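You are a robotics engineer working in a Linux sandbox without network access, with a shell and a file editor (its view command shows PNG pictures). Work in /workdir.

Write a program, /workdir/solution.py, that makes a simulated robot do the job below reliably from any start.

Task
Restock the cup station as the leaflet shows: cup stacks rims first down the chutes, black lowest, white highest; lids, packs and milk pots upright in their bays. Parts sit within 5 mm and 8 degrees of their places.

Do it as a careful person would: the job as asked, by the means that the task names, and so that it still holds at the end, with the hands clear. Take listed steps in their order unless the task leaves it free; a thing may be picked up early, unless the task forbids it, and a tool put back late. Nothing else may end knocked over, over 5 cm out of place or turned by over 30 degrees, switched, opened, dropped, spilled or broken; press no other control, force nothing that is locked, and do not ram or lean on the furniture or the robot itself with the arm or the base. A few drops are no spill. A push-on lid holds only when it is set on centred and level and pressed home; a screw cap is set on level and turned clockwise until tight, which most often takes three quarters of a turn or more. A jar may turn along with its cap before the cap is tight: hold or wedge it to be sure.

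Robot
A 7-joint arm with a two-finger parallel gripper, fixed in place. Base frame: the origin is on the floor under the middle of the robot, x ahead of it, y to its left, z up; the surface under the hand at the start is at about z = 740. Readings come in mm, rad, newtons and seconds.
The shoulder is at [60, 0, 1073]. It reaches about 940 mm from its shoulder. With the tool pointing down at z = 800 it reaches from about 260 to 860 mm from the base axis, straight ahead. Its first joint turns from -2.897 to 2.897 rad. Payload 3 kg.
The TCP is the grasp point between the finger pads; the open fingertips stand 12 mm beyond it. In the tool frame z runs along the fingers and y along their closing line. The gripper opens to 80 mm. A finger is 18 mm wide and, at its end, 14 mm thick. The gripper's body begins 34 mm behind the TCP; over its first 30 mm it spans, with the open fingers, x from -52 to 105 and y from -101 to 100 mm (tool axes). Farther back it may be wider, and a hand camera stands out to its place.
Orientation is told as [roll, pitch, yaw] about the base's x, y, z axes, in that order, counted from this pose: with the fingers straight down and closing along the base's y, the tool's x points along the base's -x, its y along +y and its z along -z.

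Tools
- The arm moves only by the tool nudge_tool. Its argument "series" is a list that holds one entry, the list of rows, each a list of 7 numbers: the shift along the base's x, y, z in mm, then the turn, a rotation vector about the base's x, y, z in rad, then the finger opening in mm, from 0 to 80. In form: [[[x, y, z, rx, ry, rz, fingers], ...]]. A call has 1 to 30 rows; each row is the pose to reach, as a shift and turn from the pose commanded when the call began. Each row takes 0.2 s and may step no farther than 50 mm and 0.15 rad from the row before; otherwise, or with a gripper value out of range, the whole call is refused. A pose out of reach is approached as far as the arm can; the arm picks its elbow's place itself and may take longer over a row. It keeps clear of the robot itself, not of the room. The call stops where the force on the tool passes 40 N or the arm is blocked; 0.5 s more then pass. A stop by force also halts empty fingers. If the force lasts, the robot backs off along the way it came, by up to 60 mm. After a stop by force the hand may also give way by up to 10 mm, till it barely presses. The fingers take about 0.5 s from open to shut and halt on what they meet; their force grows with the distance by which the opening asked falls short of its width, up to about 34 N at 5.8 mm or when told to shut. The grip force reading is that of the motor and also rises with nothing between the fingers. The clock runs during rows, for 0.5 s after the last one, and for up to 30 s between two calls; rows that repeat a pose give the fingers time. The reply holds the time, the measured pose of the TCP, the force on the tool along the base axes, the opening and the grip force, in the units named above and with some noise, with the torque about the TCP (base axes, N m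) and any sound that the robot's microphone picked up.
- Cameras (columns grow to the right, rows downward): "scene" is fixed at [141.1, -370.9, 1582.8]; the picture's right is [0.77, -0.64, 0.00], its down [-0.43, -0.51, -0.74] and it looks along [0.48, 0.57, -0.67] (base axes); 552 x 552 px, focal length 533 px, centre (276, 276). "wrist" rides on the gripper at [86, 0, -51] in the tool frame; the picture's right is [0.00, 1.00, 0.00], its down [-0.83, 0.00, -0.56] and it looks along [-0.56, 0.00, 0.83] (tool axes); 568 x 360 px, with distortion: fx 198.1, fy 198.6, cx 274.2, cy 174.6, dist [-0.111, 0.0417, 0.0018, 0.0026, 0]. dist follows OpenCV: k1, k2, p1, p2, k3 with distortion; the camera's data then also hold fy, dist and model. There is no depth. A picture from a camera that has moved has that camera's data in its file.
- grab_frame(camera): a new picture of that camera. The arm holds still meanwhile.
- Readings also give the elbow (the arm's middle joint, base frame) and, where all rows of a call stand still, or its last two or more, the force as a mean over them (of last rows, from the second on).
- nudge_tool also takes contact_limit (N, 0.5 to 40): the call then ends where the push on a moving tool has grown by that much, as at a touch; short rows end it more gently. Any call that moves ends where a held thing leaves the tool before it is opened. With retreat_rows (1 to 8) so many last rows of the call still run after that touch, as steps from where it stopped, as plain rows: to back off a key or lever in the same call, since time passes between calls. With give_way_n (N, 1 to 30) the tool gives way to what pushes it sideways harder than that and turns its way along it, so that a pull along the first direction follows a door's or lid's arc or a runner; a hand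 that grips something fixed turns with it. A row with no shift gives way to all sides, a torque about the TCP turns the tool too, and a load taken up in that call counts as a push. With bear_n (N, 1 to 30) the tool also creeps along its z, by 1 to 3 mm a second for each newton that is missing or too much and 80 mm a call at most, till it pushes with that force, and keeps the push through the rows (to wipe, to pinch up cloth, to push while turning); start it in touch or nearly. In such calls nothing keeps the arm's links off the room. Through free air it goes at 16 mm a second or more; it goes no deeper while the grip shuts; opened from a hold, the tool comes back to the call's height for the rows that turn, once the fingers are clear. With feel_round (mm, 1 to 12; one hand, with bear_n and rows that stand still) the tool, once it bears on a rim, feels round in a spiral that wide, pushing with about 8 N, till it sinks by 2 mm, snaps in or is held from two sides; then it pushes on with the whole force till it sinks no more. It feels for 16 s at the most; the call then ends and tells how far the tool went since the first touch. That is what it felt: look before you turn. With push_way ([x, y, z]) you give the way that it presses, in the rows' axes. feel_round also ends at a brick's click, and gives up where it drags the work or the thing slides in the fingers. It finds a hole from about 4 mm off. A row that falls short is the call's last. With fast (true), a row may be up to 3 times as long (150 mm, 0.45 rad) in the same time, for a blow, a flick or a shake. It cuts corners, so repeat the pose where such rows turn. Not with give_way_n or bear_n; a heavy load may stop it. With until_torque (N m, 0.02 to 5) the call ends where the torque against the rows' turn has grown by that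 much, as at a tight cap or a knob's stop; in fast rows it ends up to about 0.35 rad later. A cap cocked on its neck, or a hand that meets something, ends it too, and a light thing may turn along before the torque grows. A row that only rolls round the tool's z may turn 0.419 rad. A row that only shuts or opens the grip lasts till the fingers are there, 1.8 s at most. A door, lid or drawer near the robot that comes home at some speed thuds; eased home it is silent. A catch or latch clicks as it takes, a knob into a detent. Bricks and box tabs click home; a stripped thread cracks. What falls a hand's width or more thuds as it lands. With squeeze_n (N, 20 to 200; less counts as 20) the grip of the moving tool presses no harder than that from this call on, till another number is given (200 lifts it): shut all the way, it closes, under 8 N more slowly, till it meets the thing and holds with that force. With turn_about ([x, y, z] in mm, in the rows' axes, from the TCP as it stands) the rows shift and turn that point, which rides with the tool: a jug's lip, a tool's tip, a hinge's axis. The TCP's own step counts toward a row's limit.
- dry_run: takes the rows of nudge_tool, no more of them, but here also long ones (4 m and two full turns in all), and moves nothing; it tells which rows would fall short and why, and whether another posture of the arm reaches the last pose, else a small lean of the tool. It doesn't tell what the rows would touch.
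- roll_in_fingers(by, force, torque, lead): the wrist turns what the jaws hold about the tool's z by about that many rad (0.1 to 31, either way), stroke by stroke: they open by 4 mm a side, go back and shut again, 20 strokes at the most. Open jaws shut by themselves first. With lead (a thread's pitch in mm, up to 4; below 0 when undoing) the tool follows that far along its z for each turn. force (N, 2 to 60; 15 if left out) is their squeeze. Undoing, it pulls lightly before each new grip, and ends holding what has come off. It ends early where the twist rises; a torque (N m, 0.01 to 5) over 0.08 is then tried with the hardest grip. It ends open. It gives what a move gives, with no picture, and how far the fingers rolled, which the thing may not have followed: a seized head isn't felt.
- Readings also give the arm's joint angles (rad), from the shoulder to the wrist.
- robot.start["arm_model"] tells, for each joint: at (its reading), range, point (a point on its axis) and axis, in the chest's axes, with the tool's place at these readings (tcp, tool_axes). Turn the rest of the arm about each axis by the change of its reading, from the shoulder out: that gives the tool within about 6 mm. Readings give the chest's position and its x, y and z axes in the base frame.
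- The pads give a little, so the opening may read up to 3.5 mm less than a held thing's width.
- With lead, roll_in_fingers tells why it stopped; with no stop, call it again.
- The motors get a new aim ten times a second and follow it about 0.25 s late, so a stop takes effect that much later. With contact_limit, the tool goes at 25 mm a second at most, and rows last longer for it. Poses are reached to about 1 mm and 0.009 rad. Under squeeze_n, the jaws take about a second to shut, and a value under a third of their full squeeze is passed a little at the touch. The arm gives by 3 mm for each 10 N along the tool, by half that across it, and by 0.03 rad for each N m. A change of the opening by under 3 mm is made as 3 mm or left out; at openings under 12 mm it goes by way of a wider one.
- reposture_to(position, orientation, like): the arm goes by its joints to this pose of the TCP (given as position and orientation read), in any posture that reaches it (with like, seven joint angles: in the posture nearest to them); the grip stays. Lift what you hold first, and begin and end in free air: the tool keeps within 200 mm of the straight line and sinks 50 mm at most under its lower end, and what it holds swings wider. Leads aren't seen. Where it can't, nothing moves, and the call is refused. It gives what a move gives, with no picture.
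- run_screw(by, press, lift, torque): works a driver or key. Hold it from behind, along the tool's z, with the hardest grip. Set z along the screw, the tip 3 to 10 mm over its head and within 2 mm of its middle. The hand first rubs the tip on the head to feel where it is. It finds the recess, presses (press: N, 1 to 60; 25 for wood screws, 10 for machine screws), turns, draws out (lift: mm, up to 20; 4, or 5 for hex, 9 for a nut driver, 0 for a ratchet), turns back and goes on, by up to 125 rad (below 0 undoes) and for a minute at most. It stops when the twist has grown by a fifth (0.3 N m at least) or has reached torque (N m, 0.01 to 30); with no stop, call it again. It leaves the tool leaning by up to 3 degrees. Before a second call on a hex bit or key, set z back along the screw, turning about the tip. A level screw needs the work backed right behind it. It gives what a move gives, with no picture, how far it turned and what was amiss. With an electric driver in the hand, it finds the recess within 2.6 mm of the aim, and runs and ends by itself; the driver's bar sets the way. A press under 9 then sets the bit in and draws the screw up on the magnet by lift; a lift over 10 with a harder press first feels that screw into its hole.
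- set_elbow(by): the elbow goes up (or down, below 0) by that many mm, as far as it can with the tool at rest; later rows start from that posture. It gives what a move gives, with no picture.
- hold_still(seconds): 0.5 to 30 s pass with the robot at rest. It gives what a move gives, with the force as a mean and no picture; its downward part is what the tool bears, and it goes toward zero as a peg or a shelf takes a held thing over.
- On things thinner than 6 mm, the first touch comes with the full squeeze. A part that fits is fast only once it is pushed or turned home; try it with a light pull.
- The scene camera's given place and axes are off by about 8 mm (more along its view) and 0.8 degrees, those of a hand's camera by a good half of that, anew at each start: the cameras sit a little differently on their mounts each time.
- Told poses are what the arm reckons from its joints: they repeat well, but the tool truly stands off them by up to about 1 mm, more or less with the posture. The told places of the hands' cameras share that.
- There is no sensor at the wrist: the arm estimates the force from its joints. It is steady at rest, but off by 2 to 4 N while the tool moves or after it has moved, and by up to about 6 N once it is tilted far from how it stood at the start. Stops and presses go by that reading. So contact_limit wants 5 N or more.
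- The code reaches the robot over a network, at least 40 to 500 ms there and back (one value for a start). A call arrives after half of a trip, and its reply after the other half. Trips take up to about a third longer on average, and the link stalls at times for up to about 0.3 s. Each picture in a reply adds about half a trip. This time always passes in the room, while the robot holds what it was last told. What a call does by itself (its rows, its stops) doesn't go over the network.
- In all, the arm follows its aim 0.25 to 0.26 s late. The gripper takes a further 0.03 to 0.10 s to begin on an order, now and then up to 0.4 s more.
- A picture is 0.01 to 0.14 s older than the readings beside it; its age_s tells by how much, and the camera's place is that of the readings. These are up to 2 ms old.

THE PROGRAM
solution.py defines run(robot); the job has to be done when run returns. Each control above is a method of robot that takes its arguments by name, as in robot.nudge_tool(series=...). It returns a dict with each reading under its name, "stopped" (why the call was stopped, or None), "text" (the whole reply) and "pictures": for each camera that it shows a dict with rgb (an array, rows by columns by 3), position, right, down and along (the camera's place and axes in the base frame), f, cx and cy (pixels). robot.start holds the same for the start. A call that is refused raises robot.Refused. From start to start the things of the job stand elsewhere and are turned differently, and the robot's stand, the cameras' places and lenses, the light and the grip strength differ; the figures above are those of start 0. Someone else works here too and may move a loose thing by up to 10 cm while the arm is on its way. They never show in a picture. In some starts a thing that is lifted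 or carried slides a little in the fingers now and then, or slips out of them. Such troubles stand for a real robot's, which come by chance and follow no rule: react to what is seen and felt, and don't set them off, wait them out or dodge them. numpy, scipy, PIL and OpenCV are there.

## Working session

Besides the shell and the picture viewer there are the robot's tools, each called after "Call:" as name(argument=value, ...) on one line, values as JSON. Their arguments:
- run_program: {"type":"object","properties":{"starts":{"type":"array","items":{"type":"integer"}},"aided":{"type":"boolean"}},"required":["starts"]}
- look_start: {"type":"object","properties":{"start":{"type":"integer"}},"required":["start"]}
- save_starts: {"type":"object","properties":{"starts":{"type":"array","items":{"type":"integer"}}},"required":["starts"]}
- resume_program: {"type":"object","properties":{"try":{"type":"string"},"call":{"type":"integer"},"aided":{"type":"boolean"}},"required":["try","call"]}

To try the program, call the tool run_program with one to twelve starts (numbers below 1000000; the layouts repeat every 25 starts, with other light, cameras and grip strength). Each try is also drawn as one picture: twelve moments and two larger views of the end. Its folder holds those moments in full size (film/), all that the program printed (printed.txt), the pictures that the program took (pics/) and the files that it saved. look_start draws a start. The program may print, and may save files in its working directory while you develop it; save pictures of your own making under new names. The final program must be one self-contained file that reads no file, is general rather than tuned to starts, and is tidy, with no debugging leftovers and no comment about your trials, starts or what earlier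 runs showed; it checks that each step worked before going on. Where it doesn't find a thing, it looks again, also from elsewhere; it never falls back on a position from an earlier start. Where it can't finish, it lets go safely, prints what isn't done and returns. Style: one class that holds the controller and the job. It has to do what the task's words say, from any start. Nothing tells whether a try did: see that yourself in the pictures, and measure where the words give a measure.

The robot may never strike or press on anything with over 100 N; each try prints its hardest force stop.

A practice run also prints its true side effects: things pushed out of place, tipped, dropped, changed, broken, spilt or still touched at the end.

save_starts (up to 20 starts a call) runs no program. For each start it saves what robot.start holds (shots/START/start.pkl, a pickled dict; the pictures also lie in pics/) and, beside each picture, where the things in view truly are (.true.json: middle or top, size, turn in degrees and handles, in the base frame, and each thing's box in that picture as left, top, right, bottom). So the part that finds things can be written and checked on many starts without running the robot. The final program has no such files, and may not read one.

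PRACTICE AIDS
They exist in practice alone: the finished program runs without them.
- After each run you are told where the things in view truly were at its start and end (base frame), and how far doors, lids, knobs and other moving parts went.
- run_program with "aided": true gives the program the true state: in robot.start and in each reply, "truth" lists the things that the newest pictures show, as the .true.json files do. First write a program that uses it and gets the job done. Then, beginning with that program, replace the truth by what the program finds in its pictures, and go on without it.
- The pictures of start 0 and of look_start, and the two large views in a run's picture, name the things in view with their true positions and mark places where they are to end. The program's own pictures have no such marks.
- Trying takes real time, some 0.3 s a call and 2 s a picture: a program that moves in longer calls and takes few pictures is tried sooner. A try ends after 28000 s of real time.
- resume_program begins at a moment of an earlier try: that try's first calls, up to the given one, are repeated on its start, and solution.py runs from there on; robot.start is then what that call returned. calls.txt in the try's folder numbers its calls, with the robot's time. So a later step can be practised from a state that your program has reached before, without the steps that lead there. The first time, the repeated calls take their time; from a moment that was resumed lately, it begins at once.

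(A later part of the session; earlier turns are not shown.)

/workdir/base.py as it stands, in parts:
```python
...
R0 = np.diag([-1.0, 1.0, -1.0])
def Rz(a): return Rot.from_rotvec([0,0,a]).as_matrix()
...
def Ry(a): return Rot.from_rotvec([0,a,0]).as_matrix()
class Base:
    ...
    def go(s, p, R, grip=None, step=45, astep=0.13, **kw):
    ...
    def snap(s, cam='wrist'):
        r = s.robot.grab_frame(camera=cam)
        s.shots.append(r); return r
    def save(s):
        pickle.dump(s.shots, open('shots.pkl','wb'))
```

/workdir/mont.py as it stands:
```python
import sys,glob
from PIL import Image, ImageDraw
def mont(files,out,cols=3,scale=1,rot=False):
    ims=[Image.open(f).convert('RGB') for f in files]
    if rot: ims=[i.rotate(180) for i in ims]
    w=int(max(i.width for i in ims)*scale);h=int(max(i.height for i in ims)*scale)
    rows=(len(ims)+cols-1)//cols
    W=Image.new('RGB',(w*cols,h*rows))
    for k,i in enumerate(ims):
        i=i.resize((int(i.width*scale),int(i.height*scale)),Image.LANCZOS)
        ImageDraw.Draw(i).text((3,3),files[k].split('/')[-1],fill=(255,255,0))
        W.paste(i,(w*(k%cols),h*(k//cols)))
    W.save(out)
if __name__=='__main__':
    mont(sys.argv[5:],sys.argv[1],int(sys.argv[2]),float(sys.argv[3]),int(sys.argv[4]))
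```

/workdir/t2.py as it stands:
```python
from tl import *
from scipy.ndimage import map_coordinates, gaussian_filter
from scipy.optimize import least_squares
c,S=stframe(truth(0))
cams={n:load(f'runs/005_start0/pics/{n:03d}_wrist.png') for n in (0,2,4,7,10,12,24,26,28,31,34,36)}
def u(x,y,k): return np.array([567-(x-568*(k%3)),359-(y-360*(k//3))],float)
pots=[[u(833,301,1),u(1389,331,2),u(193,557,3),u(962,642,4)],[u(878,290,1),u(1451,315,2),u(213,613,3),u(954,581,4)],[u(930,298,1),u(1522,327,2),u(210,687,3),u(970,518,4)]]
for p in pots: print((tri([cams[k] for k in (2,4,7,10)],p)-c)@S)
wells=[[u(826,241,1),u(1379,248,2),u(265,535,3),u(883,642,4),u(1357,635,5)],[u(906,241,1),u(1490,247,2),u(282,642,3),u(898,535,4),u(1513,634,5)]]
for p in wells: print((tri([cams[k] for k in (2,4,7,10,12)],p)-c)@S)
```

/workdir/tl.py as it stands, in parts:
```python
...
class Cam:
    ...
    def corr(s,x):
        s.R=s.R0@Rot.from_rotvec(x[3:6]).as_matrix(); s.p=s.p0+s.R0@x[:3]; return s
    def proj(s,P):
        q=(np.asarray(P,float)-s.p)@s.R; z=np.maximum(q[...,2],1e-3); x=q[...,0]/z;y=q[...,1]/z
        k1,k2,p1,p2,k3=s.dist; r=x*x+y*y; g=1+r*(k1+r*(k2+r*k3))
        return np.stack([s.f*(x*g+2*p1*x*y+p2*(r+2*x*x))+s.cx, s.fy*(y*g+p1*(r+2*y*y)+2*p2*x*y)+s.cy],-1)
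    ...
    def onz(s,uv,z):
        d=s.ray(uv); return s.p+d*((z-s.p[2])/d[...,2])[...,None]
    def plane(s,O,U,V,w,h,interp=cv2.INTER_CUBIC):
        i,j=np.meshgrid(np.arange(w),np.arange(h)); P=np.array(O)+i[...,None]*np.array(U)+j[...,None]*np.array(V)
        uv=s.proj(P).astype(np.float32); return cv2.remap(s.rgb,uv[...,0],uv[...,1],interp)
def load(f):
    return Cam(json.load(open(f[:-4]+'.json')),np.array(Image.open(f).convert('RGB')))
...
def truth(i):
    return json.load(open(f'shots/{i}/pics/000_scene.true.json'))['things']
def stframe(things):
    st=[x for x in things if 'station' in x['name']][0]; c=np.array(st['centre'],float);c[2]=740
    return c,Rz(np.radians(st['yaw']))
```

```bash
cd /workdir && cat >> t2.py <<'EOF'
for p in pots:
    for k,q in zip((2,4,7,10),p): print(k,((cams[k].onz(q,765)-c)@S).round(1),end=' ')
    print()
for k in cams: print(k,((cams[k].p-c)@S).round(1), (S.T@cams[k].R[:,2]).round(2))
ims=[]
for k in (2,4,7,10):
    im=cams[k].plane(c+S@np.array([-250,150,25]),S@np.array([.6,0,0]),S@np.array([0,-.6,0]),833,650)
    ims.append(im)
Image.fromarray(np.vstack([np.hstack(ims[:2]),np.hstack(ims[2:])])).save('v/a.png')
EOF
python3 t2.py
```

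```text
[ -50.09966621 -182.19150379   52.5642126 ]
[  24.1175338  -167.26246453   44.43391211]
[ 122.78289414 -194.31535123   21.44352189]
[-69.32721641 -88.93505325  24.97924268]
[ 78.87913614 -88.48366947  23.85948936]
2 [ -51.3 -198.7   25. ] 4 [ -52.6 -197.4   25. ] 7 [ -54.6 -186.    25. ] 10 [ -62.5 -201.2   25. ] 
2 [  29.9 -179.    25. ] 4 [  28.7 -176.8   25. ] 7 [  26.8 -166.    25. ] 10 [  18.  -180.2   25. ] 
2 [ 125.2 -195.4   25. ] 4 [ 123.6 -194.8   25. ] 7 [ 122.1 -183.    25. ] 10 [ 114.3 -197.1   25. ] 
0 [  -7.5 -310.1  416.3] [-0.    0.56 -0.83]
2 [-3.000e-01 -5.060e+01  3.994e+02] [-0.    0.17 -0.99]
4 [-1.000e-01 -5.050e+01  2.993e+02] [-0.    0.17 -0.99]
7 [ -1.1 -49.6 299.8] [-0.17  0.03 -0.99]
10 [ -0.6 -49.8 299.5] [ 0.17  0.03 -0.98]
12 [  -0.3 -120.   219.3] [-0.    0.56 -0.83]
24 [-1.000e-01 -5.080e+01  3.487e+02] [-0.    0.5  -0.86]
26 [-176.3 -120.3  289. ] [ 0.    0.56 -0.83]
28 [ 174.3 -120.3  289.4] [ 0.    0.56 -0.83]
31 [-5.000e-01 -1.000e-01  2.591e+02] [-0.71 -0.   -0.71]
34 [-2.000e+00 -1.000e-01  2.591e+02] [ 0.71 -0.   -0.71]
36 [ -8.1 -11.  252.9] [ 0.67  0.09 -0.73]
```

View /workdir/v/a.png

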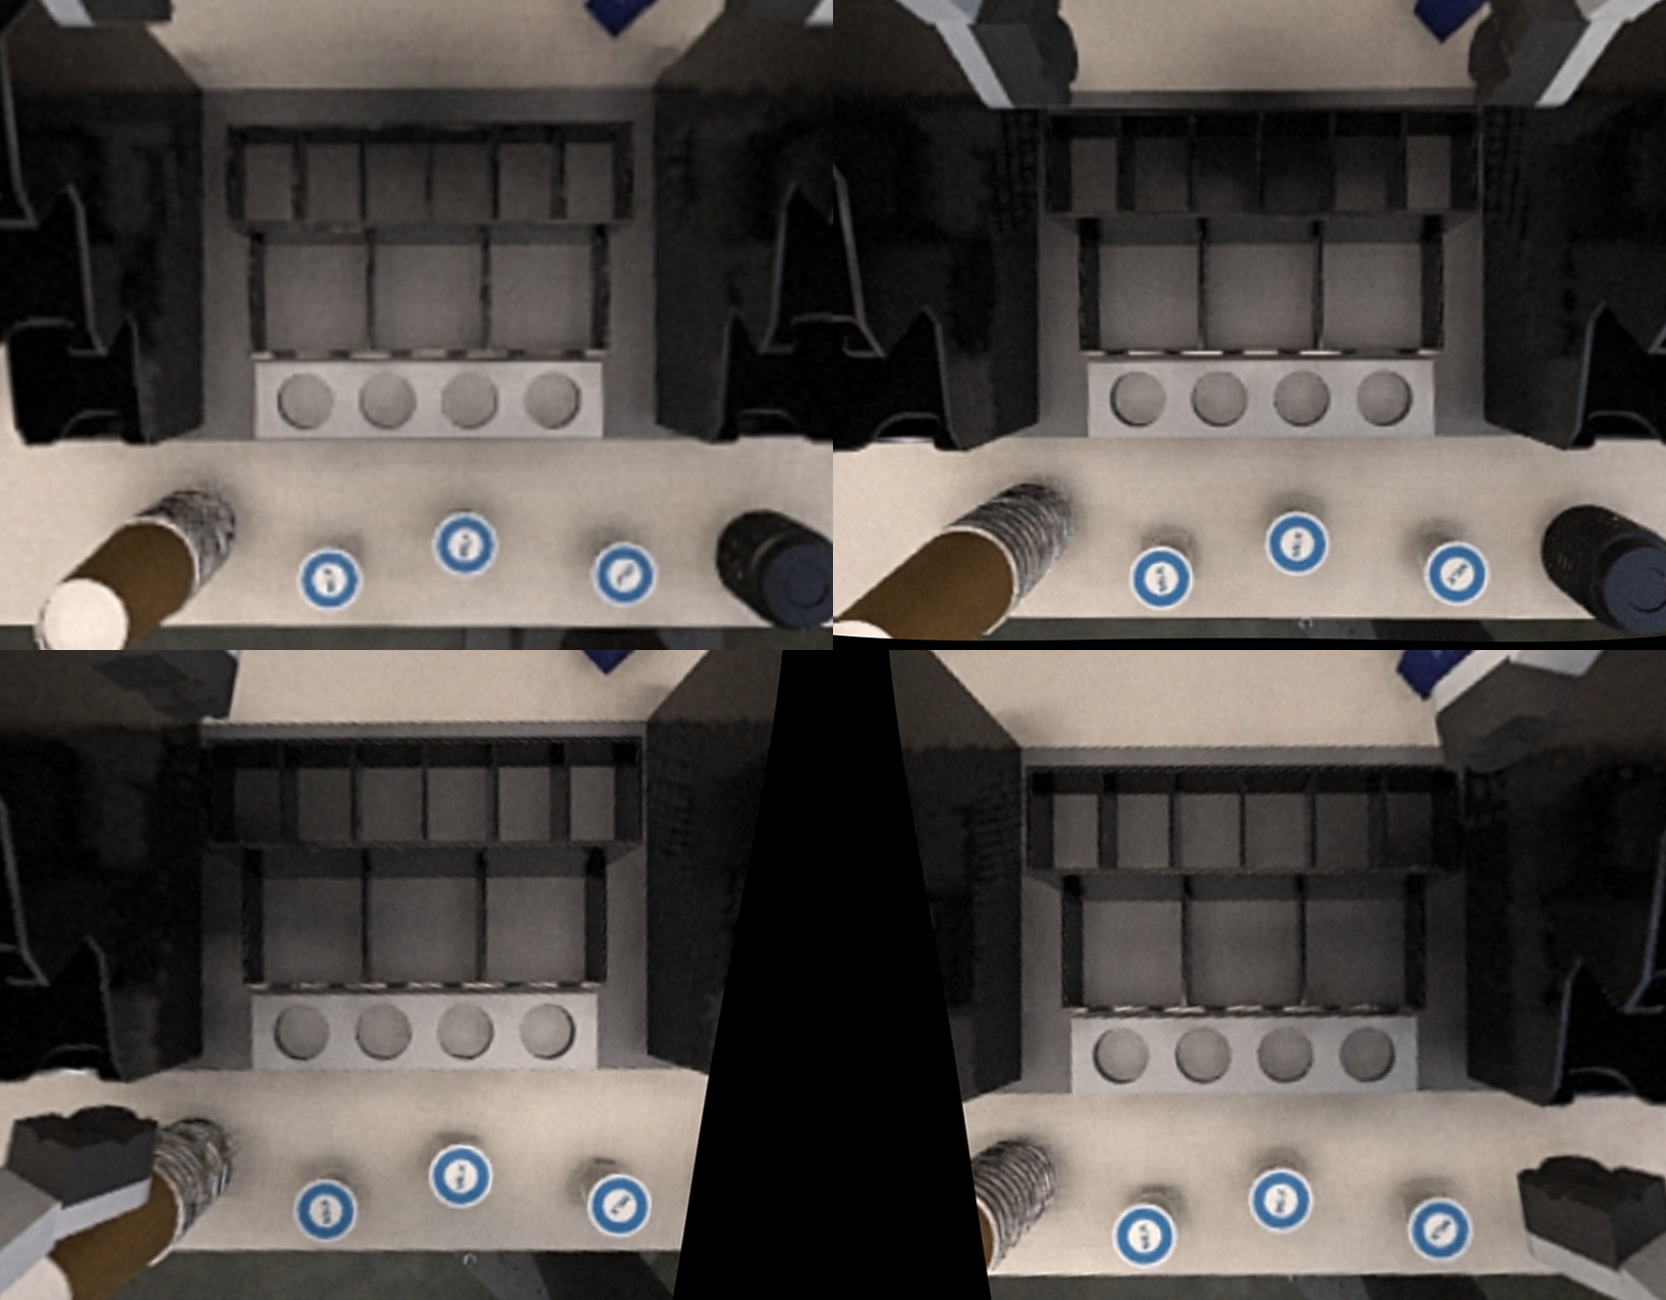

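```bash
cd /workdir && cat >> tl.py <<'EOF'
from scipy.optimize import least_squares
def sample(img,uv):
    sh=uv.shape[:-1]; m=uv.reshape(-1,1,2).astype(np.float32)
    from scipy.ndimage import map_coordinates
    return map_coordinates(img,[m[:,0,1],m[:,0,0]],order=1,mode='nearest').reshape(sh)
def edges(cam,img,P,T,sign,rng=3.0,N=None):
    """P points, T tangents, N 3D direction toward which img changes by sign. returns uv, normal, strength"""
    uv=cam.proj(P); t=cam.proj(P+0.2*T)-uv; t/=np.linalg.norm(t,axis=1,keepdims=True)+1e-9
    n=np.stack([-t[:,1],t[:,0]],1); s=np.sign(((cam.proj(P+0.2*N)-uv)*n).sum(1)); n*=s[:,None]
    o=np.arange(-rng-0.5,rng+0.51,0.25)
    pr=sum(sample(img,uv[:,None]+o[None,:,None]*n[:,None]+k*t[:,None]) for k in (-0.7,0,0.7))/3
    g=(pr[:,4:]-pr[:,:-4])*np.reshape(sign,(-1,1)); oo=o[2:-2]
    g=cv2.GaussianBlur(g,(7,1),1.5,sigmaY=0)
    k=g.argmax(1); ok=(k>0)&(k<len(oo)-1); k=np.clip(k,1,len(oo)-2); i=np.arange(len(k))
    a,b,c=g[i,k-1],g[i,k],g[i,k+1]; d=oo[k]+0.25*0.5*(a-c)/np.minimum(a-2*b+c,-1e-9)
    h,w=img.shape; ok&=(uv[:,0]>4)&(uv[:,0]<w-5)&(uv[:,1]>4)&(uv[:,1]<h-5)&(((P-cam.p)@cam.R[:,2])>10)
    return uv+d[:,None]*n,n,b*ok
def circ(c,r,n=32):
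    a=np.arange(n)*2*np.pi/n; N=np.stack([np.cos(a),np.sin(a),0*a],1)
    return np.array(c)+r*N,np.stack([-N[:,1],N[:,0],0*a],1),N
def seg(a,b,N,n=12):
    a=np.array(a,float);b=np.array(b,float);t=(np.arange(n)+.5)/n
    return a+t[:,None]*(b-a),np.tile((b-a)/np.linalg.norm(b-a),(n,1)),np.tile(np.array(N,float),(n,1))
EOF
cat > t3.py <<'EOF'
from tl import *
c,S=stframe(truth(0))
cams={n:load(f'runs/005_start0/pics/{n:03d}_wrist.png') for n in (0,2,4,7,10,12,24,26,28,31,34,36)}
# blob centres of pots
obs=[]
guess=np.array([(-55,-194,25),(27,-175,25),(121,-192,25),(-255,-60,25)],float)
for k,cam in cams.items():
    f=cam.rgb.astype(np.float32); m=((f[...,2]-f[...,0]>35)&(f[...,1]>f[...,0]+15)).astype(np.uint8)
    cs,_=cv2.findContours(m,cv2.RETR_EXTERNAL,cv2.CHAIN_APPROX_NONE)
    for q in cs:
        q=q[:,0].astype(float)
        if len(q)<20 or q.min()<2 or q[:,1].max()>357 or q[:,0].max()>565: continue
        P=(cam.onz(q,765)-c)@S; cc=(P.max(0)+P.min(0))/2; r=np.linalg.norm(P-cc,axis=1)
        if r.std()<1.5 and 11<r.mean()<19:
            j=np.linalg.norm(guess-cc,axis=1).argmin(); print(k,j,cc.round(1),r.mean().round(1)); obs.append((k,j,cam.proj(c+S@cc)))
def res(x):
    return np.concatenate([cams[k].corr(x[:6]).proj(c+S@np.r_[x[7+2*j:9+2*j],x[6]])-uv for k,j,uv in obs]+[x[:3]/20,x[3:6]*10])
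x=np.r_[np.zeros(6),25,guess[:,:2].ravel()]
r=least_squares(res,x,loss='soft_l1',f_scale=0.5); print(r.x.round(4),np.abs(r.fun).mean())
np.save('cal5.npy',r.x)
EOF
python3 t3.py
```

```text
0 3 [-287.3  -81.6   25. ] 15.0
0 1 [  30.1 -176.2   25. ] 15.6
0 2 [ 124.4 -194.2   25. ] 15.6
0 0 [ -52.1 -196.8   25. ] 15.2
2 3 [-290.4  -79.7   25. ] 15.3
2 1 [  29.  -177.2   25. ] 15.7
2 2 [ 124.3 -195.3   25. ] 15.9
2 0 [ -52.3 -197.8   25. ] 15.7
4 3 [-291.   -79.1   25. ] 15.9
4 1 [  28.  -176.1   25. ] 16.2
4 2 [ 124.4 -194.6   25. ] 16.2
4 0 [ -53.3 -196.7   25. ] 16.2
7 3 [-293.4  -69.4   25. ] 15.4
7 0 [ -54.7 -186.6   25. ] 15.8
7 1 [  26.6 -165.4   25. ] 16.1
7 2 [ 121.6 -183.    25. ] 16.2
10 2 [ 114.1 -197.2   25. ] 16.2
10 1 [  18.7 -180.2   25. ] 16.3
10 0 [ -63.2 -201.4   25. ] 16.2
24 3 [-290.3  -79.3   25. ] 15.9
26 3 [-291.4  -79.1   25. ] 15.9
31 0 [ -56.8 -184.8   25. ] 16.0
34 2 [ 112.  -196.4   25. ] 16.2
36 2 [ 112.7 -197.5   25. ] 16.4
[ 4.479300e+00  1.661600e+00  1.276200e+00 -7.300000e-03  8.700000e-03
  1.600000e-03  2.580500e+01 -5.984170e+01 -1.920886e+02  2.120580e+01
 -1.712060e+02  1.157546e+02 -1.887321e+02 -2.985265e+02 -7.553360e+01] 0.15466045740564288
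```

```bash
cd /workdir && cat >> tl.py <<'EOF'
def gridview(cam,c,S,axis,val,ur,vr,res=0.4,gain=None,gamma=1.0,step=20):
    """axis: 'x' -> (u=y,v=z); 'y' -> (u=x,v=z); 'z' -> (u=x,v=y)"""
    e=np.eye(3); iu,iv,iw={'x':(1,2,0),'y':(0,2,1),'z':(0,1,2)}[axis]
    O=e[iu]*ur[0]+e[iv]*vr[1]+e[iw]*val; w=int((ur[1]-ur[0])/res);h=int((vr[1]-vr[0])/res)
    im=cam.plane(c+S@O,S@e[iu]*res,-S@e[iv]*res,w,h)
    im=(255*(im/255.)**gamma).astype(np.uint8).copy()
    for u in range(int(np.ceil(ur[0]/step))*step,int(ur[1]),step):
        cv2.putText(im,str(u),(int((u-ur[0])/res)-8,h-3),0,0.33,(255,255,0),1)
        for v in range(int(np.ceil(vr[0]/step))*step,int(vr[1]),step):
            cv2.circle(im,(int(round((u-ur[0])/res)),int(round((vr[1]-v)/res))),1,(255,0,0),-1)
    for v in range(int(np.ceil(vr[0]/step))*step,int(vr[1]),step):
        cv2.putText(im,str(v),(0,int((vr[1]-v)/res)+3),0,0.33,(255,255,0),1)
    return im
def grid(ims,cols,out='v/a.png'):
    h=max(i.shape[0] for i in ims);w=max(i.shape[1] for i in ims);rows=(len(ims)+cols-1)//cols
    W=np.zeros((rows*h,cols*w,3),np.uint8)
    for k,i in enumerate(ims): W[h*(k//cols):h*(k//cols)+i.shape[0],w*(k%cols):w*(k%cols)+i.shape[1]]=i if i.ndim==3 else i[...,None]
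    Image.fromarray(W).save(out)
EOF
cat > t4.py <<'EOF'
from tl import *
c,S=stframe(truth(0)); x=np.load('cal5.npy')
cams={n:load(f'runs/005_start0/pics/{n:03d}_wrist.png').corr(x[:6]) for n in (0,2,4,7,10,12,24,26,28,31,34,36)}
grid([gridview(cams[k],c,S,'x',v,(-130,130),(-10,210),0.33,gamma=0.5) for k,v in ((31,-143),(34,143),(7,-143),(10,143))],2)
EOF
python3 t4.py
```

```text
(no output)
```

View /workdir/v/a.png

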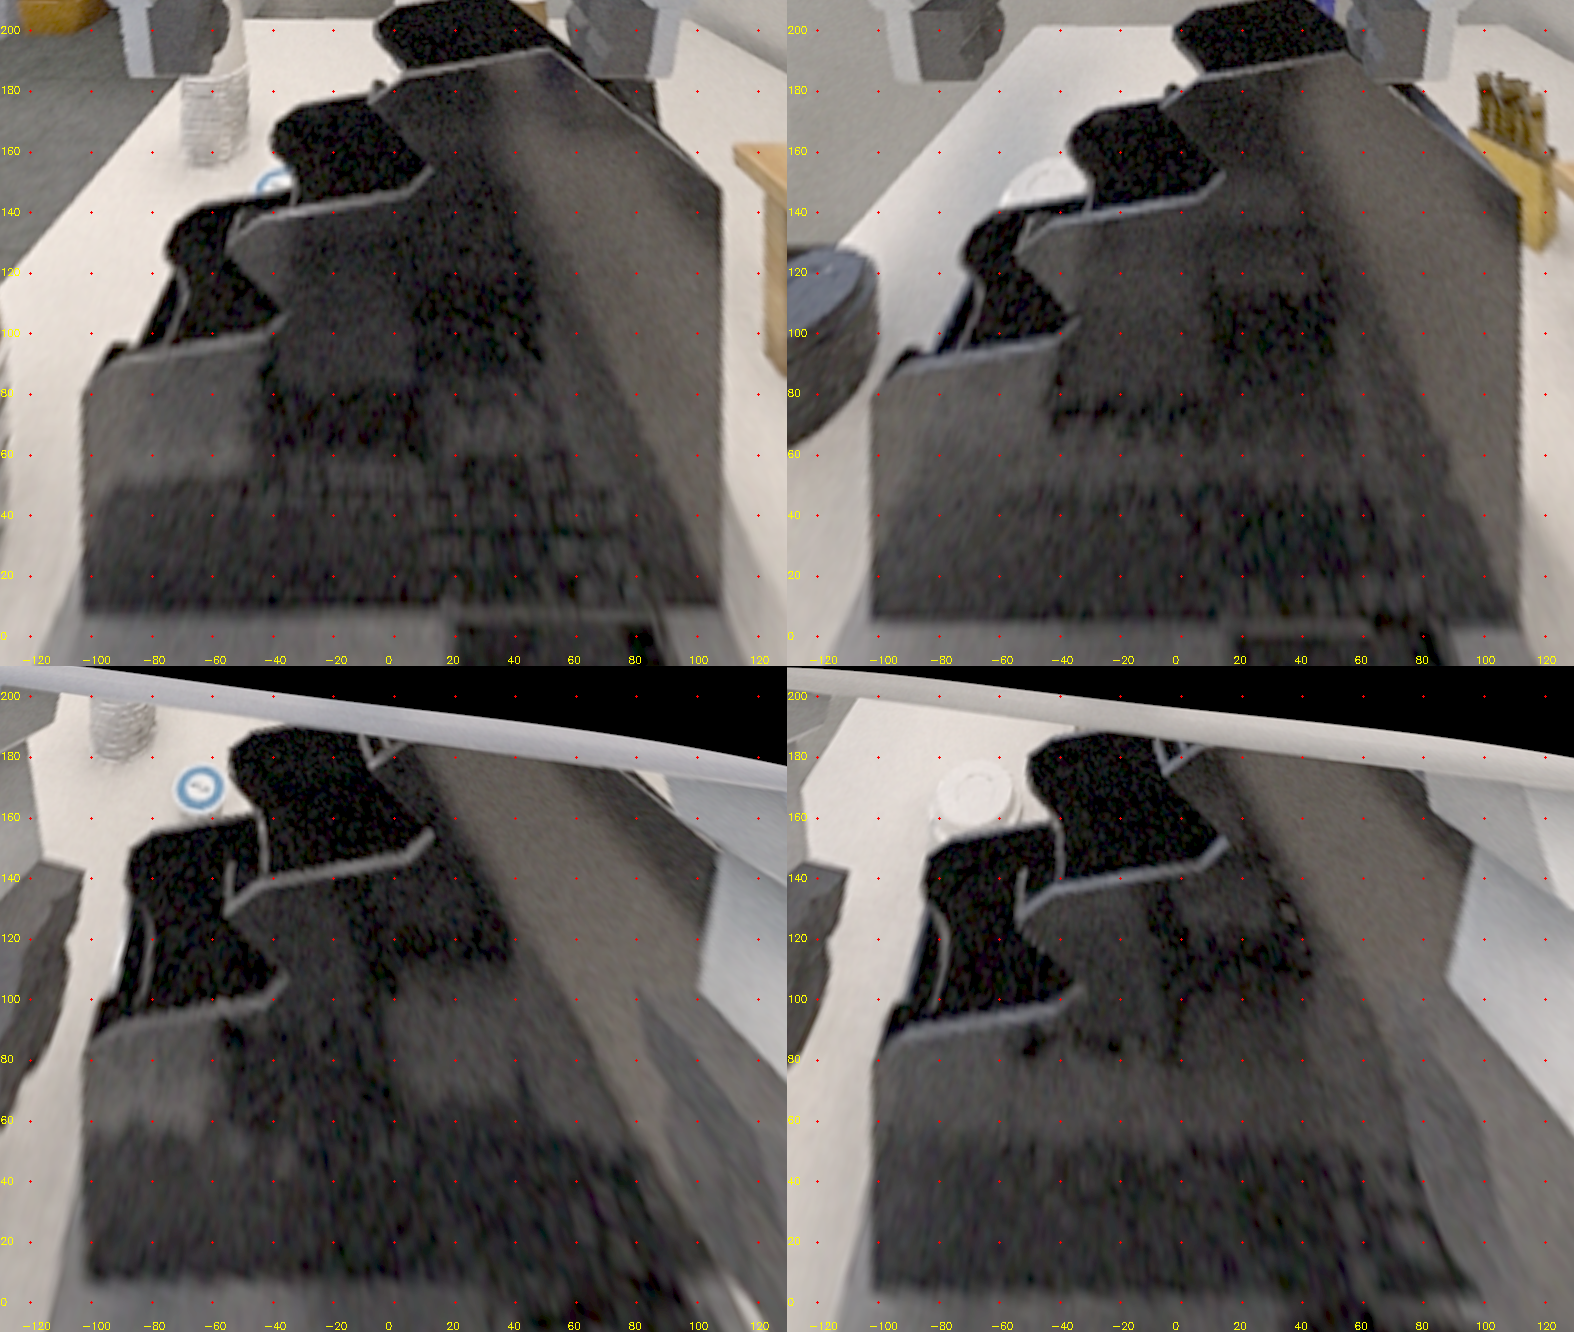

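```bash
cd /workdir && cat > ex2.py <<'EOF'
def run(robot):
    b = Base(robot)
    c=np.array([562,296,740.]); S=Rz(np.radians(-90))
    def pose(cam, yaw, pitch):
        R = S@Rz(np.pi/2+np.radians(yaw))@Ry(-np.radians(pitch-34.2))@R0
        return c+S@np.array(cam,float)-R@np.array([86,0,-51.]), R
    L=[((0,-50,300),0,10),((0,-50,300),80,10),((0,-50,300),-60,10),((0,-120,250),0,34),
       ((0,-20,170),0,15),((0,-100,150),0,30),((0,-190,120),0,55),((30,-230,100),0,65),((30,-230,250),0,55),
       ((175,-190,250),0,45),((175,-190,200),0,55),((175,-130,280),0,45),((175,-60,300),0,35),((175,-20,290),0,10),
       ((330,-200,250),0,45),((330,-130,120),0,60),((400,0,150),0,55),((400,0,250),0,55),((330,0,260),-40,30),((290,20,180),-40,55),((290,20,280),-40,45),((330,60,250),0,5),
       ((-290,-220,280),0,45),((-300,-230,200),-30,60),((-300,-230,300),-30,40)]
    for cam,yaw,pitch in L:
        p,R=pose(cam,yaw,pitch)
        b.go(p,R)
        r=b.snap()
        print(cam,yaw,pitch,np.round(p),b.r['joint angles'], b.r['clock'])
    sc=robot.start['pictures']['scene']
    b.go([400,200,1150],R0)
    for yaw,g in ((-40,80),(50,80),(50,30),(95,30)):
        b.go(sc['position']+480*sc['along']+[0,0,-60],Rz(np.radians(yaw))@R0,g)
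        b.snap('scene'); b.snap(); print(b.r['position'],b.r['orientation'],b.r['joint angles'],b.r['grip_width'])
EOF
cat base.py ex2.py > solution.py
```

```text
(no output)
```

Call:
run_program(starts=[0])

```text
start 0: the program ran to its end; ended at 55 s after 63 calls; force stops 1, the hardest at 46 N; side effects: rs cups a0 on the floor; rs cups a2 on the floor; rs cups b1 on the floor; rs milk on the floor; picture: runs/006_start0/film.png
truly, at the start (base frame, mm): cup station middle [562.0, 296.0, 837.0], turned -90.0 degrees; black espresso cup stack middle [595.0, 575.0, 808.0], turned -99.0 degrees; brown espresso cup stack middle [680.0, 666.0, 808.0], turned -77.0 degrees; white espresso cup stack middle [414.0, 668.0, 808.0], turned 77.0 degrees; black espresso cup stack middle [716.0, 583.0, 808.0], turned 82.0 degrees; brown espresso cup stack middle [393.0, 444.0, 808.0], turned -60.0 degrees; white espresso cup stack middle [593.0, 699.0, 808.0], turned -90.0 degrees; black espresso lid stack middle [573.0, -75.0, 763.0], turned -31.0 degrees; white espresso lid stack middle [472.0, 15.0, 763.0], turned -101.0 degrees; black espresso lid stack middle [375.0, 83.0, 763.0], turned -112.0 degrees; stirrer pack middle [656.0, 6.0, 789.0], turned -145.0 degrees; stirrer pack middle [559.0, 15.0, 789.0], turned -136.0 degrees; sugar pack middle [788.0, -9.0, 789.0], turned -32.0 degrees; sugar pack middle [720.0, -90.0, 789.0], turned -39.0 degrees; coffee pack middle [715.0, -197.0, 789.0], turned -161.0 degrees; coffee pack middle [730.0, 170.0, 790.0], turned 42.0 degrees
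truly, at the end (base frame, mm): cup station middle [397.0, 805.0, 837.0], turned -94.0 degrees; brown espresso cup stack middle [680.0, 666.0, 808.0], turned -77.0 degrees; white espresso cup stack middle [459.0, 1293.0, 29.0], turned 64.0 degrees; black espresso cup stack middle [716.0, 583.0, 808.0], turned 82.0 degrees; brown espresso cup stack middle [-57.0, 497.0, 29.0], turned 97.0 degrees; white espresso cup stack middle [606.0, 819.0, 808.0], turned -141.0 degrees; black espresso lid stack middle [573.0, -75.0, 763.0], turned -31.0 degrees; white espresso lid stack middle [472.0, 15.0, 763.0], turned -101.0 degrees; black espresso lid stack middle [375.0, 83.0, 763.0], turned -112.0 degrees; stirrer pack middle [656.0, 6.0, 789.0], turned -145.0 degrees; stirrer pack middle [559.0, 15.0, 789.0], turned -136.0 degrees; sugar pack middle [788.0, -9.0, 789.0], turned -32.0 degrees; sugar pack middle [720.0, -90.0, 789.0], turned -39.0 degrees; coffee pack middle [715.0, -197.0, 789.0], turned -161.0 degrees; coffee pack middle [730.0, 170.0, 790.0], turned 42.0 degrees; milk pot middle [458.0, 956.0, 13.0], turned -164.0 degrees
 the tool's z of: [0.0, 0.0]
chest position: [-0.0, -0.2, 1072.8]
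chest axes: [[1.0, 0.0, 0.0], [0.0, 1.0, 0.0], [0.0, 0.0, 1.0]]
stops so far: 1, the hardest at 46 N wanted [ 369.436  -96.388 1202.016]
[399.3, 192.6, 1151.0] [0.004, 0.0, -0.018] [2.559, 0.871, -2.327, 2.349, 0.595, 1.492, -0.019] 79.6
STOP clock: 52.6
position: [399.4, 191.2, 1150.6]
orientation: [0.004, 0.002, -0.018]
wrist_force: [-0.6, 0.2, 2.4]
torque: [-0.15, -0.01, 0.19]
grip_width: 79.6
grip_force: 0.0
joint angles: [2.557, 0.871, -2.328, 2.349, 0.595, 1.492, -0.021]
elbow: [-78.0, 162.9, 1320.0]
out of reach, approached as far as the arm can: row 1 (row 1: the arm would meet the robot's body; short by 41.0 mm and 0.122 rad)
joints allow a turn about the tool's z of: [0.0, 0.0]
chest position: [-0.0, -0.2, 1072.8]
chest axes: [[1.0, 0.0, 0.0], [0.0, 1.0, 0.0], [0.0, 0.0, 1.0]]
stops so far: 1, the hardest at 46 N wanted [ 369.436  -96.388 1202.016]
[399.4, 191.2, 1150.6] [0.004, 0.002, -0.018] [2.557, 0.871, -2.328, 2.349, 0.595, 1.492, -0.021] 79.6
STOP clock: 54.1
position: [399.4, 191.2, 1150.6]
orientation: [0.002, 0.0, -0.018]
wrist_force: [-0.5, 0.2, 2.3]
torque: [-0.17, -0.01, 0.18]
grip_width: 30.4
grip_force: 0.0
joint angles: [2.557, 0.871, -2.328, 2.349, 0.595, 1.492, -0.021]
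elbow: [-78.0, 162.9, 1320.0]
out of reach, approached as far as the arm can: row 1 (row 1: the arm would meet the robot's body; short by 42.0 mm and 0.122 rad)
joints allow a turn about the tool's z of: [0.0, 0.0]
chest position: [-0.0, -0.2, 1072.8]
chest axes: [[1.0, 0.0, 0.0], [0.0, 1.0, 0.0], [0.0, 0.0, 1.0]]
stops so far: 1, the hardest at 46 N wanted [ 369.436  -96.388 1202.016]
[399.4, 191.2, 1150.6] [0.002, 0.0, -0.018] [2.557, 0.871, -2.328, 2.349, 0.595, 1.492, -0.021] 30.4
STOP clock: 55.0
position: [398.3, 184.3, 1152.5]
orientation: [0.003, 0.0, 0.021]
wrist_force: [-0.4, 1.5, 0.8]
torque: [-0.19, 0.1, 0.14]
grip_width: 30.4
grip_force: 0.1
joint angles: [2.566, 0.871, -2.347, 2.358, 0.583, 1.492, -0.068]
elbow: [-79.0, 161.0, 1321.1]
out of reach, approached as far as the arm can: row 1 (row 1: the arm would meet the robot's body; short by 16.0 mm and 0.087 rad)
joints allow a turn about the tool's z of: [0.0, 0.0]
chest position: [-0.0, -0.2, 1072.8]
chest axes: [[1.0, 0.0, 0.0], [0.0, 1.0, 0.0], [0.0, 0.0, 1.0]]
stops so far: 1, the hardest at 46 N wanted [ 369.436  -96.388 1202.016]
[398.3, 184.3, 1152.5] [0.003, 0.0, 0.021] [2.566, 0.871, -2.347, 2.358, 0.583, 1.492, -0.068] 30.4
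```

```bash
cd /workdir && grep -v -e '^chest' -e '^torque' -e '^grip' -e '^joints allow' runs/006_start0/printed.txt | head -70 | cut -c1-220; python3 mont.py v/a.png 4 0.75 1 $(ls runs/006_start0/pics/*wrist.png | sed -n 6,25p)
```

```text
(0, -50, 300) 0 10 [570. 296. 958.] [0.696, 0.48, -0.272, 1.672, 0.3, 1.408, 0.316] 2.1
(0, -50, 300) 80 10 [522. 353. 958.] [0.838, 0.414, -0.12, 1.77, -0.22, 1.304, -0.583] 5.0
(0, -50, 300) -60 10 [541. 246. 958.] [0.724, 0.18, -0.37, 2.162, 0.593, 0.979, 1.026] 9.4
(0, -120, 250) 0 34 [528. 296. 939.] [0.831, 0.201, -0.271, 2.187, 0.079, 0.766, 0.506] 11.9
(0, -20, 170) 0 15 [606. 296. 834.] [0.66, 0.709, -0.241, 1.641, 0.332, 1.14, 0.264] 13.2
(0, -100, 150) 0 30 [544. 296. 833.] [0.82, 0.471, -0.276, 2.103, 0.276, 0.661, 0.347] 14.5
(0, -190, 120) 0 55 [471. 296. 843.] [1.407, 0.368, -0.721, 2.545, -0.11, 0.049, 0.864] 16.1
(30, -230, 100) 0 65 [432. 266. 840.] [1.817, 0.499, -1.045, 2.747, -0.073, -0.223, 0.981] 17.1
(30, -230, 250) 0 55 [431. 266. 973.] [2.779, 0.419, -2.033, 2.688, 0.349, 0.396, 0.452] 18.4
(175, -190, 250) 0 45 [466. 121. 956.] [2.534, 0.414, -2.149, 2.714, 0.557, 0.548, -0.089] 20.6
(175, -190, 200) 0 55 [471. 121. 923.] [2.471, 0.278, -2.002, 2.812, 0.592, 0.148, -0.08] 21.7
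(175, -130, 280) 0 45 [526. 121. 986.] [2.335, 0.302, -2.049, 2.52, 0.38, 0.616, -0.007] 22.8
(175, -60, 300) 0 35 [589. 121. 990.] [2.168, -0.223, -1.913, 2.189, -0.279, 0.885, 0.429] 24.1
(175, -20, 290) 0 10 [600. 121. 948.] [2.487, -0.637, -2.145, 1.798, -0.384, 1.417, 0.503] 26.3
(330, -200, 250) 0 45 [456. -34. 956.] [2.267, 0.476, -2.255, 2.782, 0.7, 0.59, -0.585] 28.8
(330, -130, 120) 0 60 [532. -34. 852.] [1.314, 0.614, -1.178, 2.52, 1.843, 0.429, -1.424] 31.5
(400, 0, 150) 0 55 [ 661. -104.  873.] [0.932, 0.834, -1.121, 2.114, 1.435, 0.689, -1.1] 32.9
(400, 0, 250) 0 55 [ 661. -104.  973.] [1.101, 0.721, -1.367, 2.135, 1.196, 0.787, -0.942] 34.2
(330, 0, 260) -40 30 [625. -87. 943.] [1.035, 0.894, -1.398, 1.995, 0.974, 1.255, -0.079] 36.2
(290, 20, 180) -40 55 [657. -57. 903.] [1.22, 1.054, -1.323, 2.133, 1.255, 0.752, -0.084] 37.7
(290, 20, 280) -40 45 [654. -54. 986.] [1.234, 0.944, -1.504, 2.049, 1.019, 1.054, -0.003] 38.8
(330, 60, 250) 0 5 [672. -34. 904.] [0.649, 1.044, -1.059, 1.375, 0.689, 1.712, -0.452] 41.2
STOP clock: 45.4
position: [474.1, 499.2, 978.8]
orientation: [-0.03, -0.128, -0.045]
wrist_force: [0.2, -6.5, -1.0]
joint angles: [1.955, 0.925, -1.332, 1.773, 0.869, 1.154, 0.44]
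elbow: [35.0, 275.0, 1246.9]
heard: thud, thud, thud, thud
stops so far: 1, the hardest at 46 N
stopped in row 15: the force on the tool passed its limit at 46 N (the readings are from after the stop); the commanded pose is now the measured one wanted [436.03315061 586.         986.01814327]
(-290, -220, 280) 0 45 [436. 586. 986.] [1.955, 0.925, -1.332, 1.773, 0.869, 1.154, 0.44] 45.4
STOP clock: 47.0
position: [422.3, 540.9, 938.2]
orientation: [0.026, -0.456, -0.551]
wrist_force: [6.3, -17.1, 10.0]
joint angles: [2.147, 1.234, -1.403, 1.761, 0.855, 1.105, 1.133]
elbow: [-36.0, 297.9, 1165.0]
stops so far: 1, the hardest at 46 N wanted [418.27708839 546.1878998  931.5136172 ]
(-300, -230, 200) -30 60 [418. 546. 932.] [2.147, 1.234, -1.403, 1.761, 0.855, 1.105, 1.133] 47.0
STOP clock: 48.5
position: [406.5, 557.1, 993.6]
orientation: [-0.005, -0.096, -0.494]
wrist_force: [0.2, -0.9, 3.7]
joint angles: [2.042, 0.981, -1.37, 1.67, 0.901, 1.302, 1.016]
elbow: [9.0, 279.1, 1234.9]
stops so far: 1, the hardest at 46 N wanted [410.56029256 550.64319394 997.95192541]
(-300, -230, 300) -30 40 [411. 551. 998.] [2.042, 0.981, -1.37, 1.67, 0.901, 1.302, 1.016] 48.5
STOP clock: 51.7
position: [399.3, 192.6, 1151.0]
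orientation: [0.004, 0.0, -0.018]
wrist_force: [-0.9, -0.3, 1.9]
joint angles: [2.559, 0.871, -2.327, 2.349, 0.595, 1.492, -0.019]
elbow: [-78.0, 162.9, 1320.0]
out of reach, approached as far as the arm can: row 1 (row 1: the arm would meet the robot's body; short by 35.0 mm and 0.087 rad)
stops so far: 1, the hardest at 46 N wanted [ 369.436  -96.388 1202.016]
[399.3, 192.6, 1151.0] [0.004, 0.0, -0.018] [2.559, 0.871, -2.327, 2.349, 0.595, 1.492, -0.019] 79.6
STOP clock: 52.6
position: [399.4, 191.2, 1150.6]
orientation: [0.004, 0.002, -0.018]
wrist_force: [-0.6, 0.2, 2.4]
joint angles: [2.557, 0.871, -2.328, 2.349, 0.595, 1.492, -0.021]
elbow: [-78.0, 162.9, 1320.0]
out of reach, approached as far as the arm can: row 1 (row 1: the arm would meet the robot's body; short by 41.0 mm and 0.122 rad)
stops so far: 1, the hardest at 46 N wanted [ 369.436  -96.388 1202.016]
[399.4, 191.2, 1150.6] [0.004, 0.002, -0.018] [2.557, 0.871, -2.328, 2.349, 0.595, 1.492, -0.021] 79.6
STOP clock: 54.1
position: [399.4, 191.2, 1150.6]
orientation: [0.002, 0.0, -0.018]
wrist_force: [-0.5, 0.2, 2.3]
```

View /workdir/v/a.png

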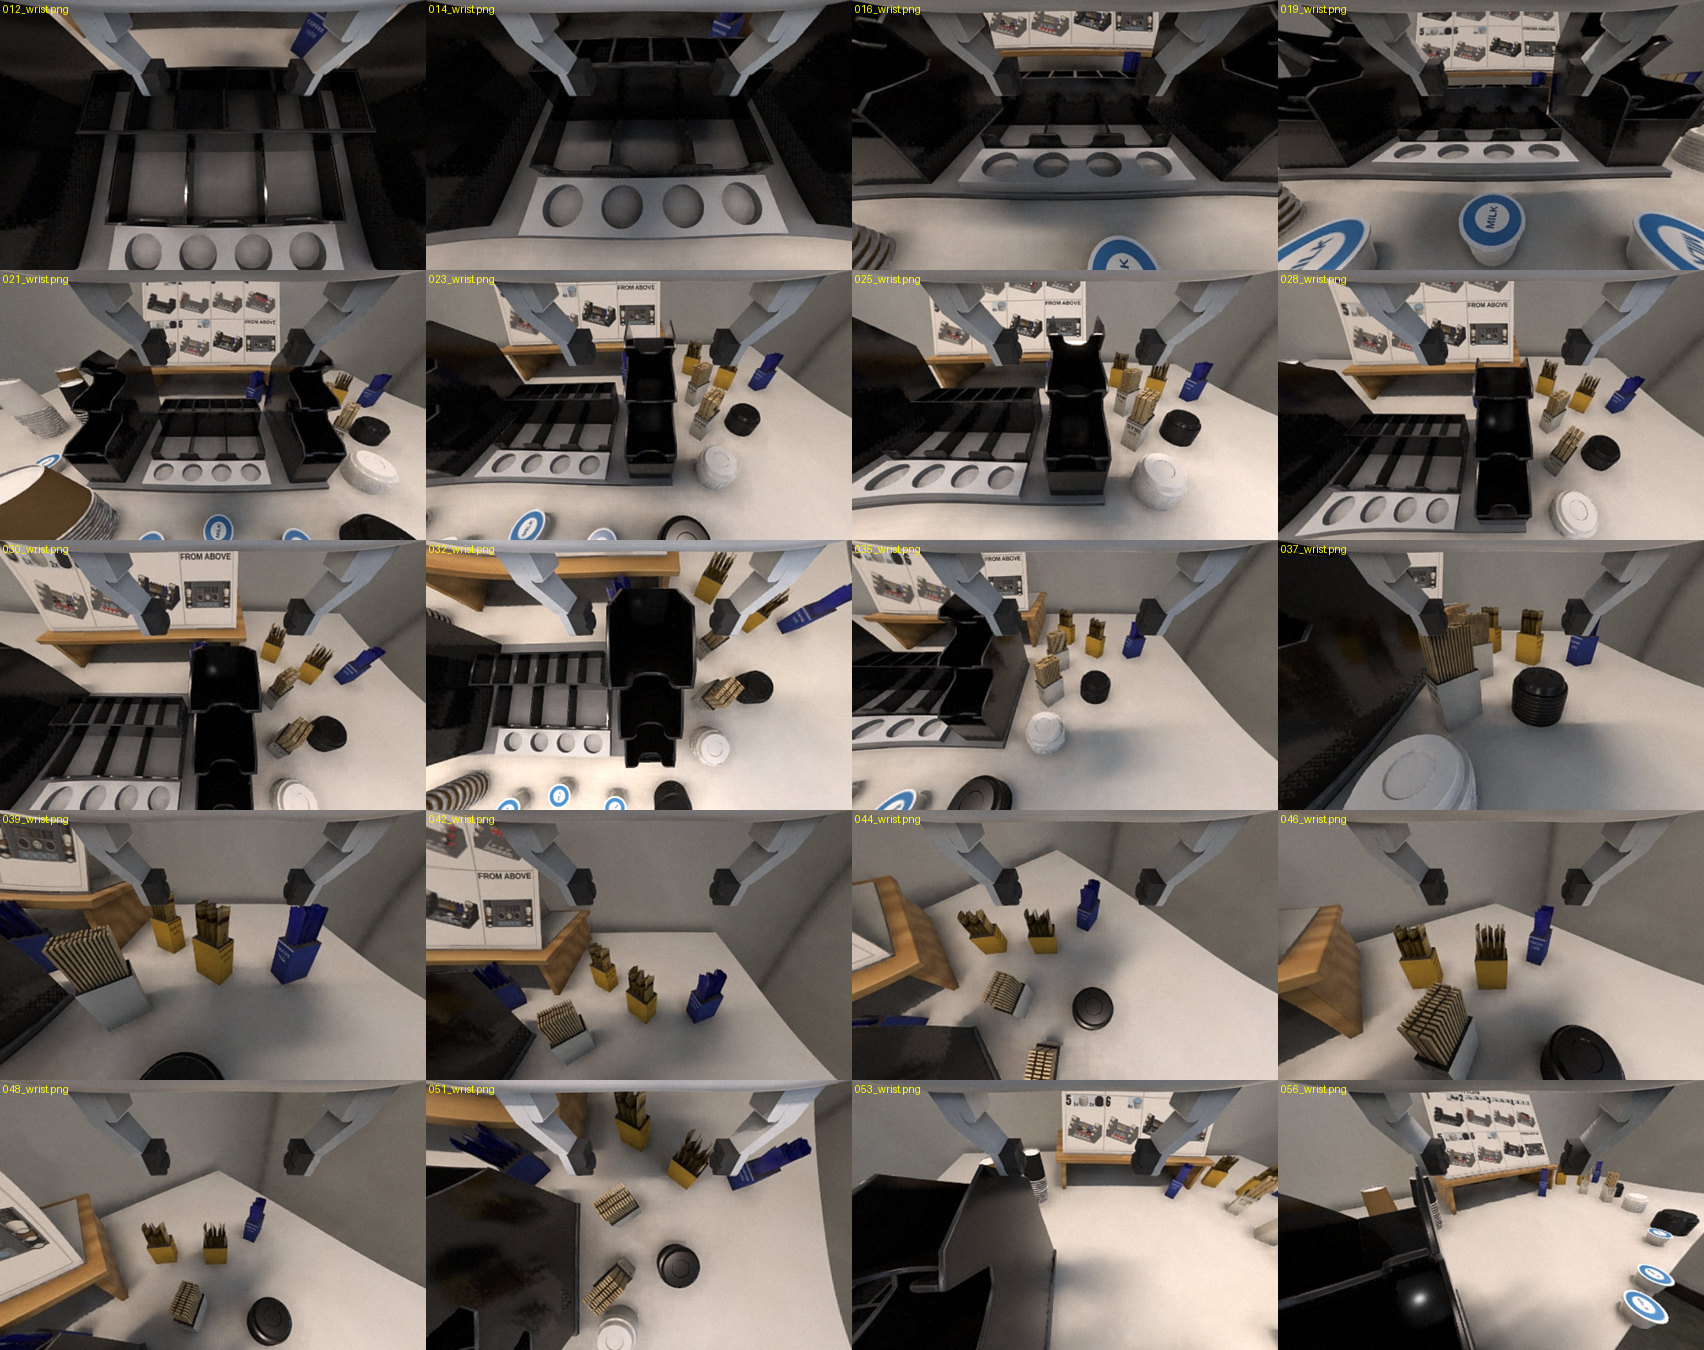

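```bash
cd /workdir && cat > t4.py <<'EOF'
from tl import *
c,S=stframe(truth(0)); x=np.load('cal5.npy')
fs=sorted(glob.glob('runs/006_start0/pics/*wrist.png'))
cams={int(f.split('/')[-1][:3]):load(f).corr(x[:6]) for f in fs}
print(list(cams))
ims=[]
for k in (12,14,16,19,25,32):
    im=cv2.resize(cams[k].rgb[::-1,::-1],None,fx=1.5,fy=1.5,interpolation=cv2.INTER_CUBIC)
    ims.append((255*(im/255.)**0.5).astype(np.uint8))
grid(ims,2)
EOF
python3 t4.py
```

```text
[0, 2, 4, 7, 10, 12, 14, 16, 19, 21, 23, 25, 28, 30, 32, 35, 37, 39, 42, 44, 46, 48, 51, 53, 56, 58, 62, 65, 68, 71]
```

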